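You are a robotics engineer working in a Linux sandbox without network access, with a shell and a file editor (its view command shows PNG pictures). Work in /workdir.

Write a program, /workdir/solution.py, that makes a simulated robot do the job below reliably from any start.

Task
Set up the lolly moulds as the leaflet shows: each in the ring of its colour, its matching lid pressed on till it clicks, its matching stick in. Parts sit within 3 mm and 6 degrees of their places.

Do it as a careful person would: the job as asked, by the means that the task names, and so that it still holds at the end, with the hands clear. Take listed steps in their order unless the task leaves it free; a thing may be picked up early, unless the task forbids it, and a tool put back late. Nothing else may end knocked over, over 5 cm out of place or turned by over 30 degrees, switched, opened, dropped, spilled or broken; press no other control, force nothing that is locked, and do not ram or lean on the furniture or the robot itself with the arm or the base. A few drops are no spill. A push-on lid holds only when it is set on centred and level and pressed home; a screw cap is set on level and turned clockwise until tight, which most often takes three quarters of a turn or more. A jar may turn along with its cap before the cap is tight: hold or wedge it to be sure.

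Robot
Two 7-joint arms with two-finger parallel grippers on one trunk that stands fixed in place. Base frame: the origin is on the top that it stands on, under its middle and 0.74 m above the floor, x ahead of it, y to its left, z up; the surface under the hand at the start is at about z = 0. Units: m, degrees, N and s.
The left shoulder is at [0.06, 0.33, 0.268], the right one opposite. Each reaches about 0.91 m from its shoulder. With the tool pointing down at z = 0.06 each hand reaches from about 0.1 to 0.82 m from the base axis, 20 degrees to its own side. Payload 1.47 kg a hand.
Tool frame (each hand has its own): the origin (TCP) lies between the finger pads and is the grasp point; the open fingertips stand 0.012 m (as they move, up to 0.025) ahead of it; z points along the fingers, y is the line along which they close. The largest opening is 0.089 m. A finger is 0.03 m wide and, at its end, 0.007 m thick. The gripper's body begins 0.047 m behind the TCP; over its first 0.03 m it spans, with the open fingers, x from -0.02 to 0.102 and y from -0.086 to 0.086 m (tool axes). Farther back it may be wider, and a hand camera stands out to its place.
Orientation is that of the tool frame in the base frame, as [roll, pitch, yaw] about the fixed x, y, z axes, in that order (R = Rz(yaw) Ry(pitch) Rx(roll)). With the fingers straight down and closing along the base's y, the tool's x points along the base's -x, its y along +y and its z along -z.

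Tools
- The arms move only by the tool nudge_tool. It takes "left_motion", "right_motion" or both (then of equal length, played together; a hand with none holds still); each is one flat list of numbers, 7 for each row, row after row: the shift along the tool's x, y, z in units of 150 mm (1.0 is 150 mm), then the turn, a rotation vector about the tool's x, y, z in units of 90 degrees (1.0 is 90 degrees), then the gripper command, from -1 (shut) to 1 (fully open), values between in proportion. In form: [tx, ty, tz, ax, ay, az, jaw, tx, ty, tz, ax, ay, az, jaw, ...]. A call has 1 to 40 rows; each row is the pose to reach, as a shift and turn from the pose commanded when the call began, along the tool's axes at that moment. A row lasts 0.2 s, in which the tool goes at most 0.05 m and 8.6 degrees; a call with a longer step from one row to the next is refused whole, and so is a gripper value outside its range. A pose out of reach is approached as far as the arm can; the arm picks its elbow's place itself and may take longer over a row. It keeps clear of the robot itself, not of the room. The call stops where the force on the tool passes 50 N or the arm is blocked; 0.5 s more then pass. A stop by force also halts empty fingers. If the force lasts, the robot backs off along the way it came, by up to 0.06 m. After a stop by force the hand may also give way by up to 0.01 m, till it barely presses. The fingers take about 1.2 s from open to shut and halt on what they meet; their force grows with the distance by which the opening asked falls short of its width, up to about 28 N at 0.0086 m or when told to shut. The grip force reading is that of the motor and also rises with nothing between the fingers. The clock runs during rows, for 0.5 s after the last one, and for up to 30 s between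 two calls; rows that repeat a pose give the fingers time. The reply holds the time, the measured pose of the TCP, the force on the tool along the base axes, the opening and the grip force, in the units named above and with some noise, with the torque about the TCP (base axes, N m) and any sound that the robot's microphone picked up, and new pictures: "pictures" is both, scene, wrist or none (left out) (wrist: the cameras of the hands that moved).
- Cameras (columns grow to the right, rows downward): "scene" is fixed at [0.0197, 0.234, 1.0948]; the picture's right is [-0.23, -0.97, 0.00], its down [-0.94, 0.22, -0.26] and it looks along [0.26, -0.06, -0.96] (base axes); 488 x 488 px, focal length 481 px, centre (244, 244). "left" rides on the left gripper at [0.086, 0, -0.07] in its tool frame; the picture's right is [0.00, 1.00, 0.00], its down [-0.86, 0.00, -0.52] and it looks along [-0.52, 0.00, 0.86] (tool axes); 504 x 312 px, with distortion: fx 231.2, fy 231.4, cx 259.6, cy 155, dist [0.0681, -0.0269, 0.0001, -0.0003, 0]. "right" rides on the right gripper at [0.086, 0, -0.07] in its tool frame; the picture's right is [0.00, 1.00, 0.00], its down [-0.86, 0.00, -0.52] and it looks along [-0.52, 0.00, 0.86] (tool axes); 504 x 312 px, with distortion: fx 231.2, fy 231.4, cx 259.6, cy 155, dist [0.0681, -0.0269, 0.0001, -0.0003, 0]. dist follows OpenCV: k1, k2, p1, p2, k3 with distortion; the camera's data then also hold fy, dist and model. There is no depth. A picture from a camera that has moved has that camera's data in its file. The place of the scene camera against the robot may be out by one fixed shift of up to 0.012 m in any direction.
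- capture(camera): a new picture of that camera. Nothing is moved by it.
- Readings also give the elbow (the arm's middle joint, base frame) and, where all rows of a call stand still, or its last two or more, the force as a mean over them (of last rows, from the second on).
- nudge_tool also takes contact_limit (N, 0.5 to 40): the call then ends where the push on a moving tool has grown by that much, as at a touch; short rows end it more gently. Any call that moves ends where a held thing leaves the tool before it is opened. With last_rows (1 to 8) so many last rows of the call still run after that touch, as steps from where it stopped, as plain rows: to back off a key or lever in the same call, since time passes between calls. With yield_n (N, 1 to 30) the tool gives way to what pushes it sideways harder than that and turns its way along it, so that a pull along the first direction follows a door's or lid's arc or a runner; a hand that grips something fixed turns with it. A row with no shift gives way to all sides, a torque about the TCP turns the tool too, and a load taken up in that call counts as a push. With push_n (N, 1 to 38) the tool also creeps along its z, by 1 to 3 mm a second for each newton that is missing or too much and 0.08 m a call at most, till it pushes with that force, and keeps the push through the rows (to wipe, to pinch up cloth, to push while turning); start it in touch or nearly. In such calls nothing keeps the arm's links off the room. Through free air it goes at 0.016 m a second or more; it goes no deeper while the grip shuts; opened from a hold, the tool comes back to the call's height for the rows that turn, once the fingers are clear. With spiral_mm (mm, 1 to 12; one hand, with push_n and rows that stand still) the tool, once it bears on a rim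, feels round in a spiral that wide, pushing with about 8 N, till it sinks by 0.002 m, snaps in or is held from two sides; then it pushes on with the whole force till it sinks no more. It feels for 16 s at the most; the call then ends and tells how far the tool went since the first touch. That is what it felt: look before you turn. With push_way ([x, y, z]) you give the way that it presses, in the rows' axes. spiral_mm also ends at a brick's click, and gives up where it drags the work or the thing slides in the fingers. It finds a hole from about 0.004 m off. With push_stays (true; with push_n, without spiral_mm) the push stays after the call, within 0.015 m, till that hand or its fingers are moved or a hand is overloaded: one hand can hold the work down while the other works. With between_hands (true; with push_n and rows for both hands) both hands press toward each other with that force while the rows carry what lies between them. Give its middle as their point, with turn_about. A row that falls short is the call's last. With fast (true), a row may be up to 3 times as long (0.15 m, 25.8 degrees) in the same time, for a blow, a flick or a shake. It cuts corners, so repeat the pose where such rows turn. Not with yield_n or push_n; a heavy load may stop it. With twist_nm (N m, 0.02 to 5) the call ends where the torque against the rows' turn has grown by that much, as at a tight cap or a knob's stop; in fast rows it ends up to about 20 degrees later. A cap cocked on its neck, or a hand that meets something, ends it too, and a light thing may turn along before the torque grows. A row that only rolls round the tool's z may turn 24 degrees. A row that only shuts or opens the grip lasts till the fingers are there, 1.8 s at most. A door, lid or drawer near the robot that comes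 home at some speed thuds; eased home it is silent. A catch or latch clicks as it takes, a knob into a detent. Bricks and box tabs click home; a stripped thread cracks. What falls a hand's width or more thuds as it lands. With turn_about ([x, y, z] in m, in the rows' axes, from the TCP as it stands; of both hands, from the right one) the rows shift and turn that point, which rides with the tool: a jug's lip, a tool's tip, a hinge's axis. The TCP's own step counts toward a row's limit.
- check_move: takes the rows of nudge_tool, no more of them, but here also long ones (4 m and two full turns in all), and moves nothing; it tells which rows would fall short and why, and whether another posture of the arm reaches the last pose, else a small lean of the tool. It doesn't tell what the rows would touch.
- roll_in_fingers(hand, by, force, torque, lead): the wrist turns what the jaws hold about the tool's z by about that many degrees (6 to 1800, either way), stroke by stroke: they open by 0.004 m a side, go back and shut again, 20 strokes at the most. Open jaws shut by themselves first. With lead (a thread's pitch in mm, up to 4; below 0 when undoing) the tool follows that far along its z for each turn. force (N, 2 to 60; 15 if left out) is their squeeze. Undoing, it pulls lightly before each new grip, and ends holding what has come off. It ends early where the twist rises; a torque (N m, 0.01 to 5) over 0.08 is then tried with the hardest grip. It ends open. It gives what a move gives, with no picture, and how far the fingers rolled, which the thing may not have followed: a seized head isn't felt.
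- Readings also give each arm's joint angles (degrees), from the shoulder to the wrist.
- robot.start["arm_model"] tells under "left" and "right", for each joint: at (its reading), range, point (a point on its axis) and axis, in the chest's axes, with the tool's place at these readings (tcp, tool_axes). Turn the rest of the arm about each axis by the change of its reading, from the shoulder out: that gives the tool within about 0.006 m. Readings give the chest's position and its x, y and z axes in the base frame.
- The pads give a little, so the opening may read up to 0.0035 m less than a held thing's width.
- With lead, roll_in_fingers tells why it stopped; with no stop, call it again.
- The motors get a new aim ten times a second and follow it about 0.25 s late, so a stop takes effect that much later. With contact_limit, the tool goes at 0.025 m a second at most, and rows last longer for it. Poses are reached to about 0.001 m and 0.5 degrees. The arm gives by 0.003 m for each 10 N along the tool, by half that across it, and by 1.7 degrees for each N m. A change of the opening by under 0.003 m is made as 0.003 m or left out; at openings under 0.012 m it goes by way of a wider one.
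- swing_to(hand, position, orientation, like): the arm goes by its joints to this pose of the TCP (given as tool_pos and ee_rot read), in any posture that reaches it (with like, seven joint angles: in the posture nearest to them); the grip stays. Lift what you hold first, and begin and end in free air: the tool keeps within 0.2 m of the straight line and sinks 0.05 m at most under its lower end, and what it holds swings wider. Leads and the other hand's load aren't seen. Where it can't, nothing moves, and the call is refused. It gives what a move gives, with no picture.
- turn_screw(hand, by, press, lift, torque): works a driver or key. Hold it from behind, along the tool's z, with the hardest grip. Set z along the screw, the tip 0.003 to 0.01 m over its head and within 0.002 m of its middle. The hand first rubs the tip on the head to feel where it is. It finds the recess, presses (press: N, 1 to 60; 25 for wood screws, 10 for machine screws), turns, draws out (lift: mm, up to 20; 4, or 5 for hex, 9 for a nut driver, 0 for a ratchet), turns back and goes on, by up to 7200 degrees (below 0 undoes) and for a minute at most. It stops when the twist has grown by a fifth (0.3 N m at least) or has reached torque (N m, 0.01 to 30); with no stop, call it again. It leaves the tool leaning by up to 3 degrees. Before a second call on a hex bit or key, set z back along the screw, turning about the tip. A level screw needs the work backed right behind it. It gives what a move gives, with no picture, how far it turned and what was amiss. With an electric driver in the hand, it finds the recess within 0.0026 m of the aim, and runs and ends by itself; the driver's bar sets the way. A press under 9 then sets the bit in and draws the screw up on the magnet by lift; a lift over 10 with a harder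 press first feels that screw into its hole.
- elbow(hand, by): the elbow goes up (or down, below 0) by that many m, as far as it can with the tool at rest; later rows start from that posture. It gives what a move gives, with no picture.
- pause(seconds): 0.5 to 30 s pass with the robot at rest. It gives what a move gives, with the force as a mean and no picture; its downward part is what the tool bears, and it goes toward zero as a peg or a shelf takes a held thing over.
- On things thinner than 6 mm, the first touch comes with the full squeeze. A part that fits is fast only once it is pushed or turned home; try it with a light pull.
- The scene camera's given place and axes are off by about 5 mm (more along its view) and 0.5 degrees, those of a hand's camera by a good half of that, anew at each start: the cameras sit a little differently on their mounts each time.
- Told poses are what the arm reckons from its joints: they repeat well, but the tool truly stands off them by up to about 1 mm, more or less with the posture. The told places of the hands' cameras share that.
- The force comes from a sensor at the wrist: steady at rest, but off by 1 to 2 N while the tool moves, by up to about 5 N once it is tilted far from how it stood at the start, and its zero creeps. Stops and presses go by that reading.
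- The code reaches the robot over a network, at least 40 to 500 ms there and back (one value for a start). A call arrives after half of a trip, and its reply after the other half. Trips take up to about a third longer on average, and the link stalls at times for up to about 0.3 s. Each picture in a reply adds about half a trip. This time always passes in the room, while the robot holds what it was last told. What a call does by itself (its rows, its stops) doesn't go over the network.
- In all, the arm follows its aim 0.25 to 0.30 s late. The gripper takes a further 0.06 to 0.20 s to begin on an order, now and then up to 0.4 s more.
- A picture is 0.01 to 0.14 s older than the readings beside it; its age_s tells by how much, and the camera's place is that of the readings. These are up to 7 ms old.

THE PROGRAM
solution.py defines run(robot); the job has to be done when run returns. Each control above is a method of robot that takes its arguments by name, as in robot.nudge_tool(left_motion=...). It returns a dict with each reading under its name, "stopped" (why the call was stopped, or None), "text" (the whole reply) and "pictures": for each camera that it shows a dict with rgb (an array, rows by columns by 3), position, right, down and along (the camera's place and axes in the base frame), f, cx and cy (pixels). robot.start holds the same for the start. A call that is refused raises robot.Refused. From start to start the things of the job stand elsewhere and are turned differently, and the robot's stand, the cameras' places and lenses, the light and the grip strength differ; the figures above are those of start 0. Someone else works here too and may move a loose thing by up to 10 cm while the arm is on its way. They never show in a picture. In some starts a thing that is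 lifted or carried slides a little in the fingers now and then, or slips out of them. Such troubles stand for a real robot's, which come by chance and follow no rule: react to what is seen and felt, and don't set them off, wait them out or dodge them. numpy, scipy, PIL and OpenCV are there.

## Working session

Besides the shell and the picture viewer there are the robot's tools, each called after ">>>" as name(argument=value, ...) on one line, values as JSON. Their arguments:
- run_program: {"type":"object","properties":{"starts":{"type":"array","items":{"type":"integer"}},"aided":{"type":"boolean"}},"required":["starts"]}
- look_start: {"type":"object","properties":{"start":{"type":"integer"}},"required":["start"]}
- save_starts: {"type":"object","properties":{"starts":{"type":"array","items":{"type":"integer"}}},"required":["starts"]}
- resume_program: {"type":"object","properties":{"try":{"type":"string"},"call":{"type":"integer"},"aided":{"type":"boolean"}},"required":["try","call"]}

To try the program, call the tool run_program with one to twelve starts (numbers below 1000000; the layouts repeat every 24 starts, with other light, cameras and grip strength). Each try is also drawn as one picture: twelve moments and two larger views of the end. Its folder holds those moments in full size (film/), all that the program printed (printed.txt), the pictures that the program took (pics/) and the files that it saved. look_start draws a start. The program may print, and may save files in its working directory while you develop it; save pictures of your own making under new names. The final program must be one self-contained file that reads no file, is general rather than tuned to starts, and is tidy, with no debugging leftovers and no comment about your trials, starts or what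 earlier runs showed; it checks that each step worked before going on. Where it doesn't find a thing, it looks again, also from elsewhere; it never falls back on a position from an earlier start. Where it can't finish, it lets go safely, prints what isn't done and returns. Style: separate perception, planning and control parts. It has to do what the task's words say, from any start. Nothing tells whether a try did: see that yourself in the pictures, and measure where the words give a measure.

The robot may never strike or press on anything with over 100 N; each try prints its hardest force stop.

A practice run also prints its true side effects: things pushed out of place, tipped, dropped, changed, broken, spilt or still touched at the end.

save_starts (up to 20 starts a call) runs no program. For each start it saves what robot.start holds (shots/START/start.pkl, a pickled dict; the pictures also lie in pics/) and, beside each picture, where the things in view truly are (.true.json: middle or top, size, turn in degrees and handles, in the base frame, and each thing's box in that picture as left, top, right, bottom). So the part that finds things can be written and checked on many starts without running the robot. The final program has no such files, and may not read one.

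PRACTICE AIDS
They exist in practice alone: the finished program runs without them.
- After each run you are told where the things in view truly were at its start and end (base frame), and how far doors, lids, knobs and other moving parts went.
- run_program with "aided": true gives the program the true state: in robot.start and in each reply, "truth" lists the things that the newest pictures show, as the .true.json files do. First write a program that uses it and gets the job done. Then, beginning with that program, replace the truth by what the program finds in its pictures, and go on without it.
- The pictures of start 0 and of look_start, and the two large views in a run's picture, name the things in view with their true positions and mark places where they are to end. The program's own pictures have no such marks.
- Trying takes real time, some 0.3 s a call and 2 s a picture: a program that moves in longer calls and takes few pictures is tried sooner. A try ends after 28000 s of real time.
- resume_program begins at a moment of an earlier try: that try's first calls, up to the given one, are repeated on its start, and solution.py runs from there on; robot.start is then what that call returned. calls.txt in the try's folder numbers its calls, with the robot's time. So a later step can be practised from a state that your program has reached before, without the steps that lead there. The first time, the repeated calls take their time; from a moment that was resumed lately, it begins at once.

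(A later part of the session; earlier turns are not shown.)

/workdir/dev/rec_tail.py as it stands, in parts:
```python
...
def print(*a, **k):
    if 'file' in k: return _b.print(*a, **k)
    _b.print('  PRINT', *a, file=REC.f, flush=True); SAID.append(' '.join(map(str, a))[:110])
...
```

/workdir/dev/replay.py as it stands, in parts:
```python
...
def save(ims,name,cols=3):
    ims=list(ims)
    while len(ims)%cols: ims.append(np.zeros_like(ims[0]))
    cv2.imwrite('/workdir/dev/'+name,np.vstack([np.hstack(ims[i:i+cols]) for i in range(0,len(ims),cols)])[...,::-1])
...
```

```bash
cd /workdir && cmp solution.py final_032.py && echo same && wc -l solution.py && python3 -m py_compile solution.py && ls runs | grep '^032' && ls runs/032_start2411 runs/032_start2411/film && for d in runs/032_*; do echo "== $d"; cat $d/printed.txt; done; grep -nE 'open\(|pickle|imwrite|imread|truth|np\.load|np\.save' solution.py
```

```text
same
2079 solution.py
032_start2400
032_start2401
032_start2402
032_start2403
032_start2404
032_start2405
032_start2406
032_start2407
032_start2408
032_start2409
032_start2410
032_start2411
runs/032_start2411:
calls.txt
film
film.png
pics
printed.txt
solution.py

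runs/032_start2411/film:
00_0s.png
01_45s.png
02_77s.png
03_119s.png
04_169s.png
05_238s.png
06_297s.png
07_414s.png
08_574s.png
09_751s.png
10_834s.png
11_963s.png
== runs/032_start2400
All six moulds are set up.
== runs/032_start2401
blue mould: something has been moved
All six moulds are set up.
== runs/032_start2402
orange mould: something has been moved
orange mould: something has been moved
purple lid: stopped (left hand): the held thing left the tool; the commanded pose is now the measured one
All six moulds are set up.
== runs/032_start2403
All six moulds are set up.
== runs/032_start2404
purple mould: something has been moved
blue lid: stopped in row 6 (right hand): the held thing left the tool; the commanded pose is now the measured one
All six moulds are set up.
== runs/032_start2405
All six moulds are set up.
== runs/032_start2406
orange lid: there was no clear way for the arm
All six moulds are set up.
== runs/032_start2407
All six moulds are set up.
== runs/032_start2408
All six moulds are set up.
== runs/032_start2409
red mould: something has been moved
All six moulds are set up.
== runs/032_start2410
All six moulds are set up.
== runs/032_start2411
orange lid: stopped (right hand): the held thing left the tool; the commanded pose is now the measured one
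orange lid: stopped (left hand): the held thing left the tool; the commanded pose is now the measured one
All six moulds are set up.
```

View /workdir/runs/032_start2411/film.png

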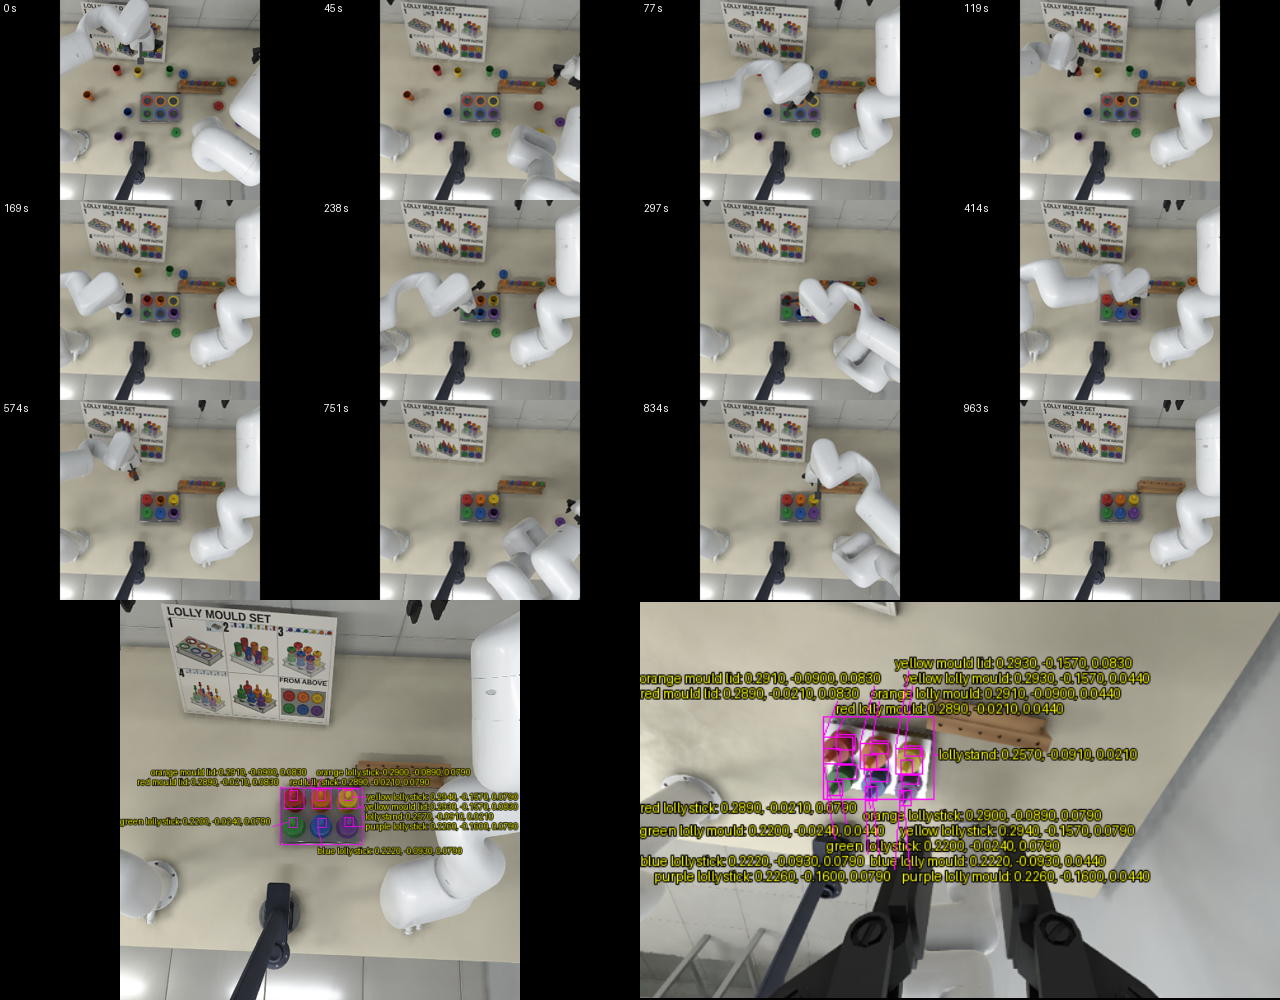

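```bash
cd /workdir && python3 - <<'E'
import glob
from PIL import Image, ImageDraw
ds=sorted(glob.glob('runs/032_start*'))
ims=[]
for d in ds:
    f=sorted(glob.glob(d+'/film/*.png'))[-1]
    im=Image.open(f).convert('RGB'); print(d,f,im.size)
    im=im.resize((488,488),Image.LANCZOS)
    ImageDraw.Draw(im).text((4,4),d[-4:],fill=(255,0,0))
    ims.append(im)
M=Image.new('RGB',(488*4,488*3))
for i,im in enumerate(ims): M.paste(im,((i%4)*488,(i//4)*488))
M.save('ends_032.png')
E
for d in runs/032_*; do cmp $d/solution.py solution.py; done
```

```text
runs/032_start2400 runs/032_start2400/film/11_650s.png (640, 400)
runs/032_start2401 runs/032_start2401/film/11_574s.png (640, 400)
runs/032_start2402 runs/032_start2402/film/11_581s.png (640, 400)
runs/032_start2403 runs/032_start2403/film/11_539s.png (640, 400)
runs/032_start2404 runs/032_start2404/film/11_554s.png (640, 400)
runs/032_start2405 runs/032_start2405/film/11_589s.png (640, 400)
runs/032_start2406 runs/032_start2406/film/11_537s.png (640, 400)
runs/032_start2407 runs/032_start2407/film/11_585s.png (640, 400)
runs/032_start2408 runs/032_start2408/film/11_635s.png (640, 400)
runs/032_start2409 runs/032_start2409/film/11_708s.png (640, 400)
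runs/032_start2410 runs/032_start2410/film/11_534s.png (640, 400)
runs/032_start2411 runs/032_start2411/film/11_963s.png (640, 400)
```

View /workdir/ends_032.png

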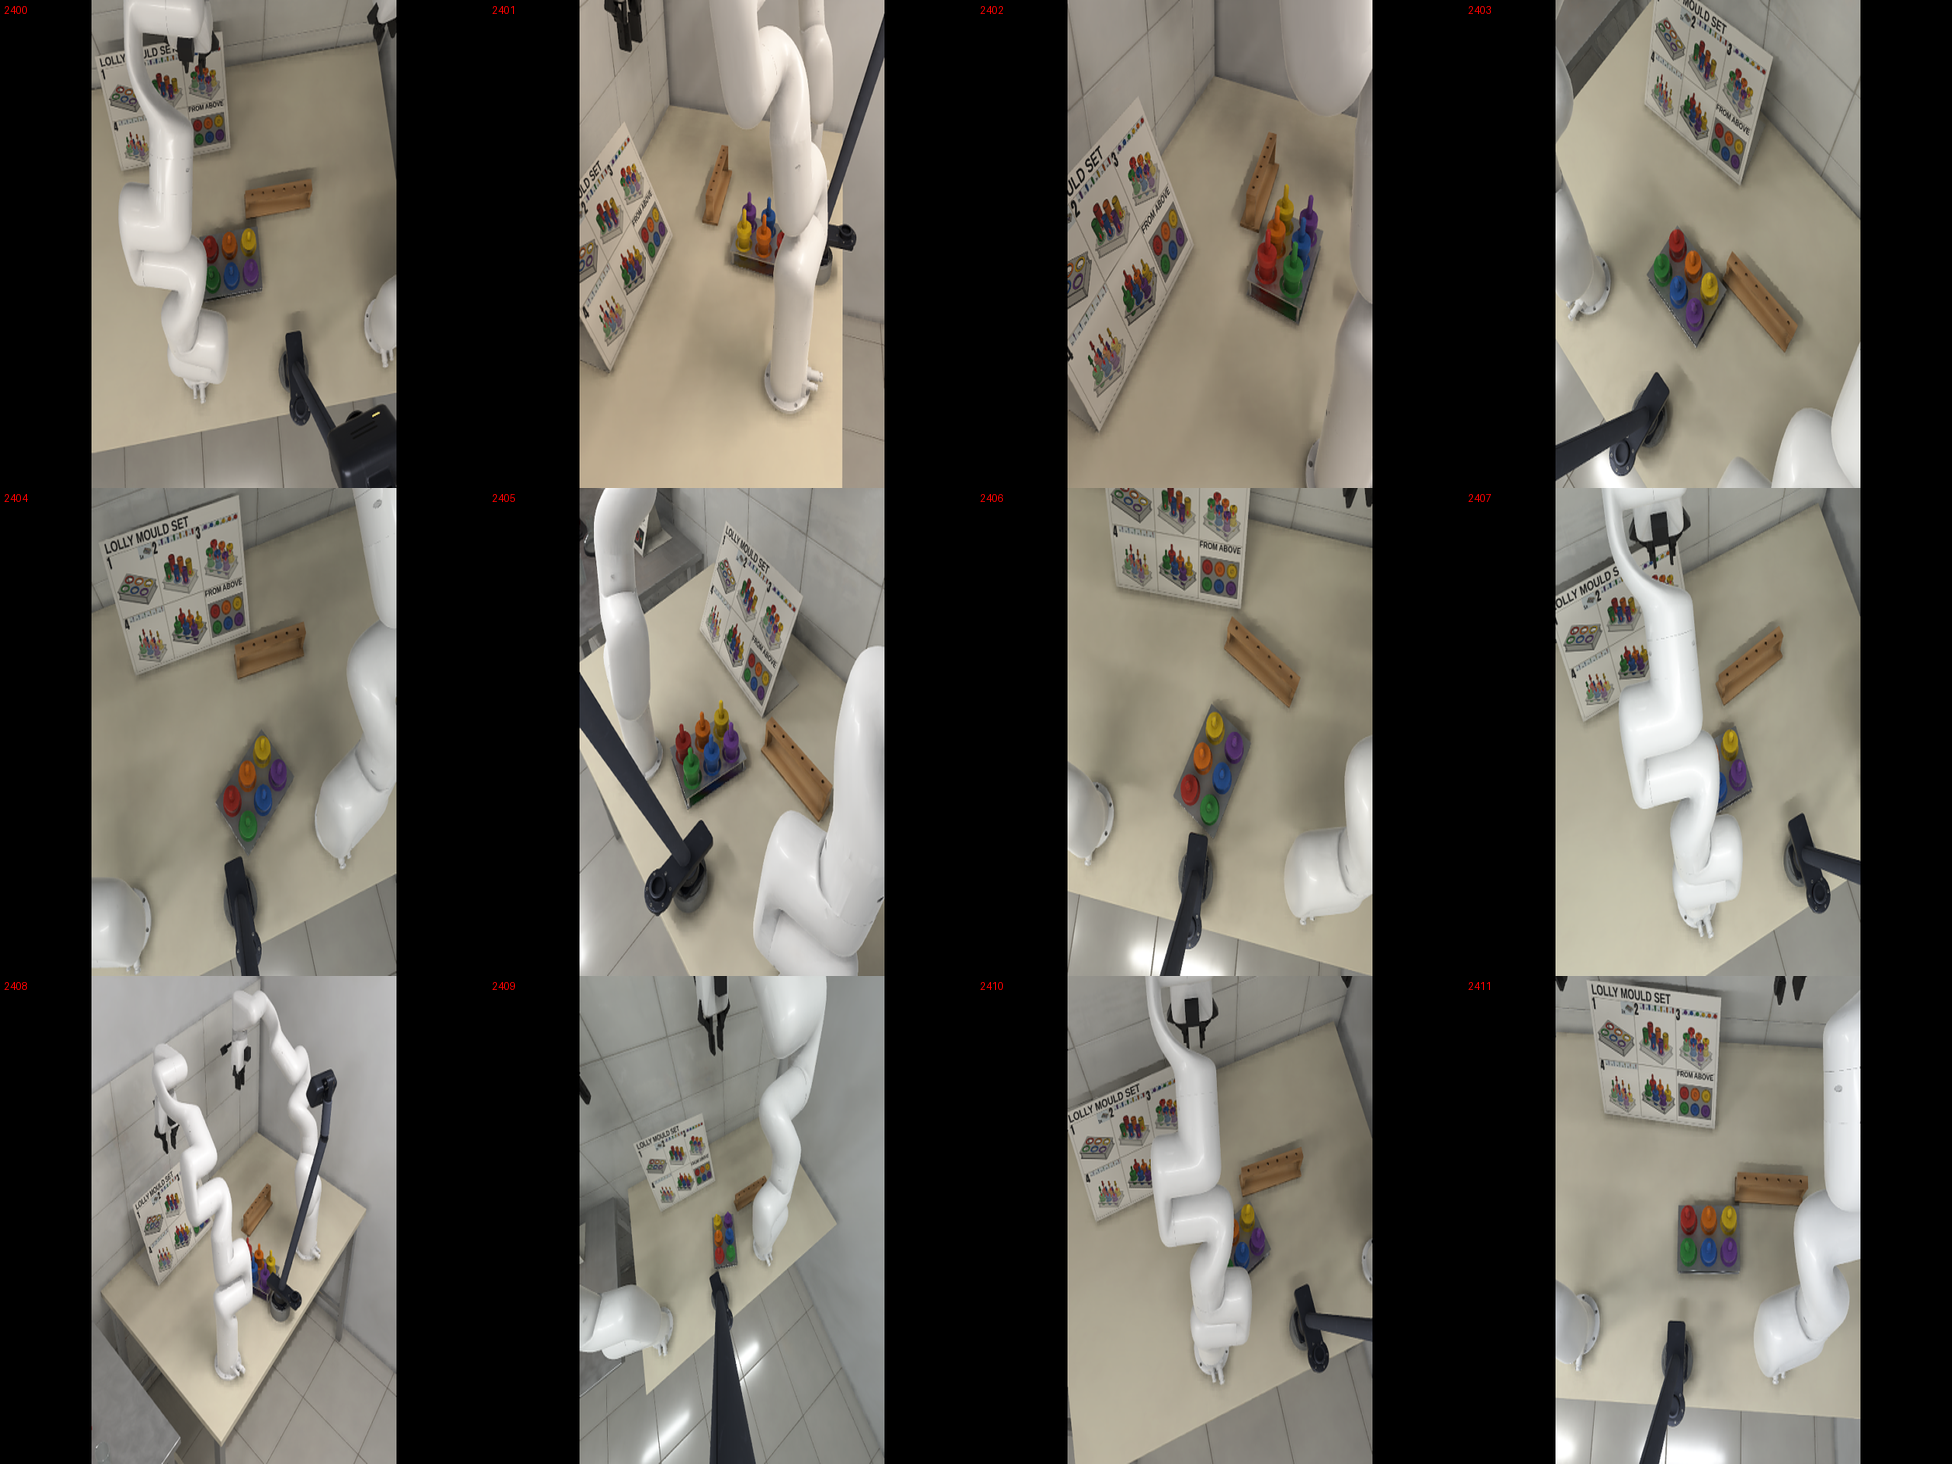

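```bash
cd /workdir && python3 - <<'E'
import glob
from PIL import Image, ImageDraw
M=Image.new('RGB',(1008*2,624*2))
for i,s in enumerate((2401,2407,2408,2410)):
    fs=[f for f in sorted(glob.glob(f'runs/032_start{s}/pics/*.png')) if 'scene' not in f]
    print(s,fs[-3:])
    im=Image.open(fs[-1]).convert('RGB').resize((1008,624),Image.LANCZOS)
    ImageDraw.Draw(im).text((4,4),str(s),fill=(255,0,0))
    M.paste(im,((i%2)*1008,(i//2)*624))
M.save('ends_032_hand.png')
E
```

```text
2401 ['runs/032_start2401/pics/365_right.png', 'runs/032_start2401/pics/368_right.png', 'runs/032_start2401/pics/370_right.png']
2407 ['runs/032_start2407/pics/375_right.png', 'runs/032_start2407/pics/377_right.png', 'runs/032_start2407/pics/379_right.png']
2408 ['runs/032_start2408/pics/376_right.png', 'runs/032_start2408/pics/378_right.png', 'runs/032_start2408/pics/380_right.png']
2410 ['runs/032_start2410/pics/397_left.png', 'runs/032_start2410/pics/400_left.png', 'runs/032_start2410/pics/402_left.png']
```

View /workdir/ends_032_hand.png

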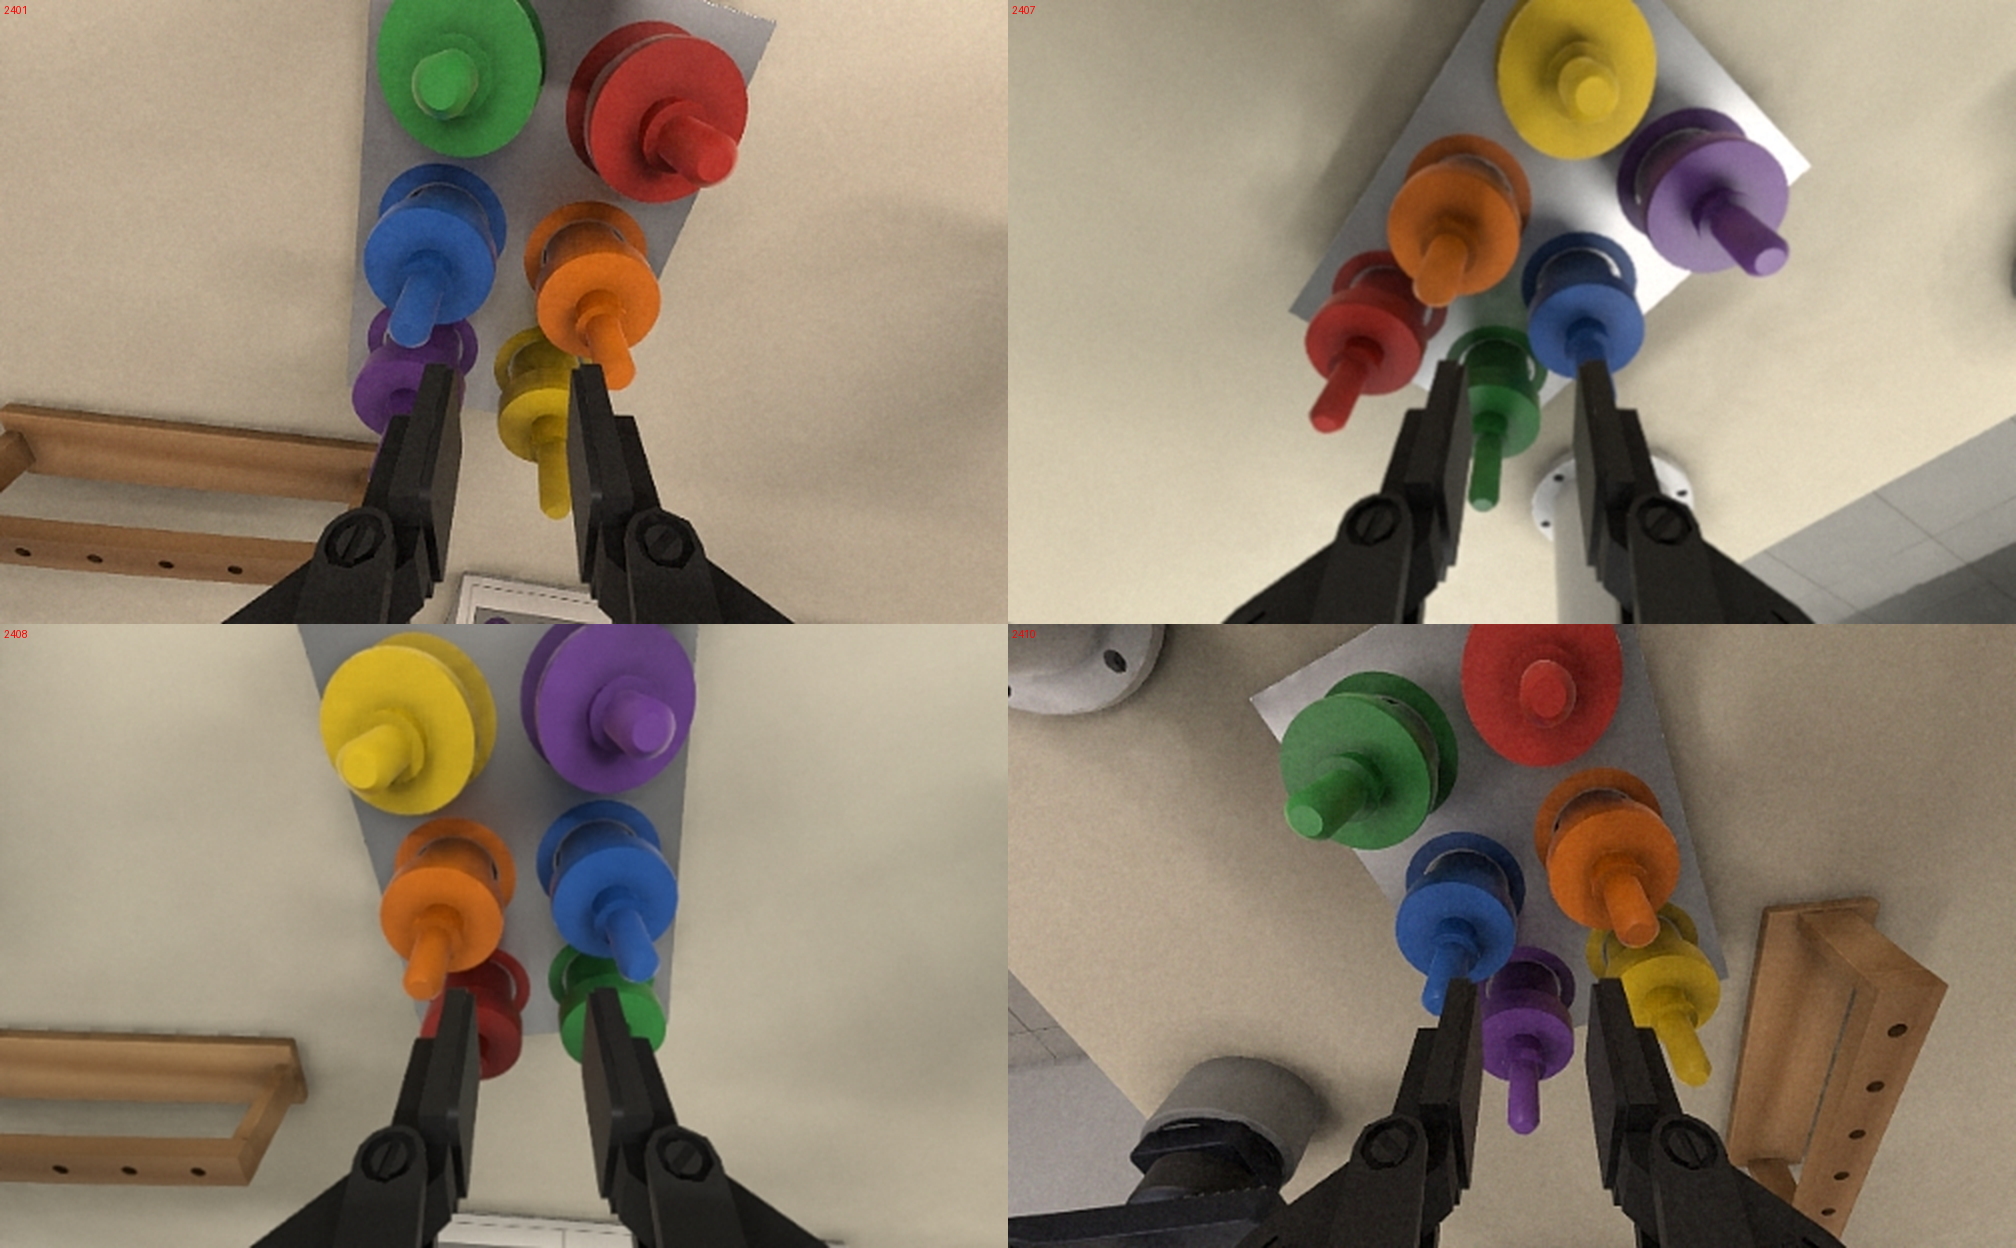

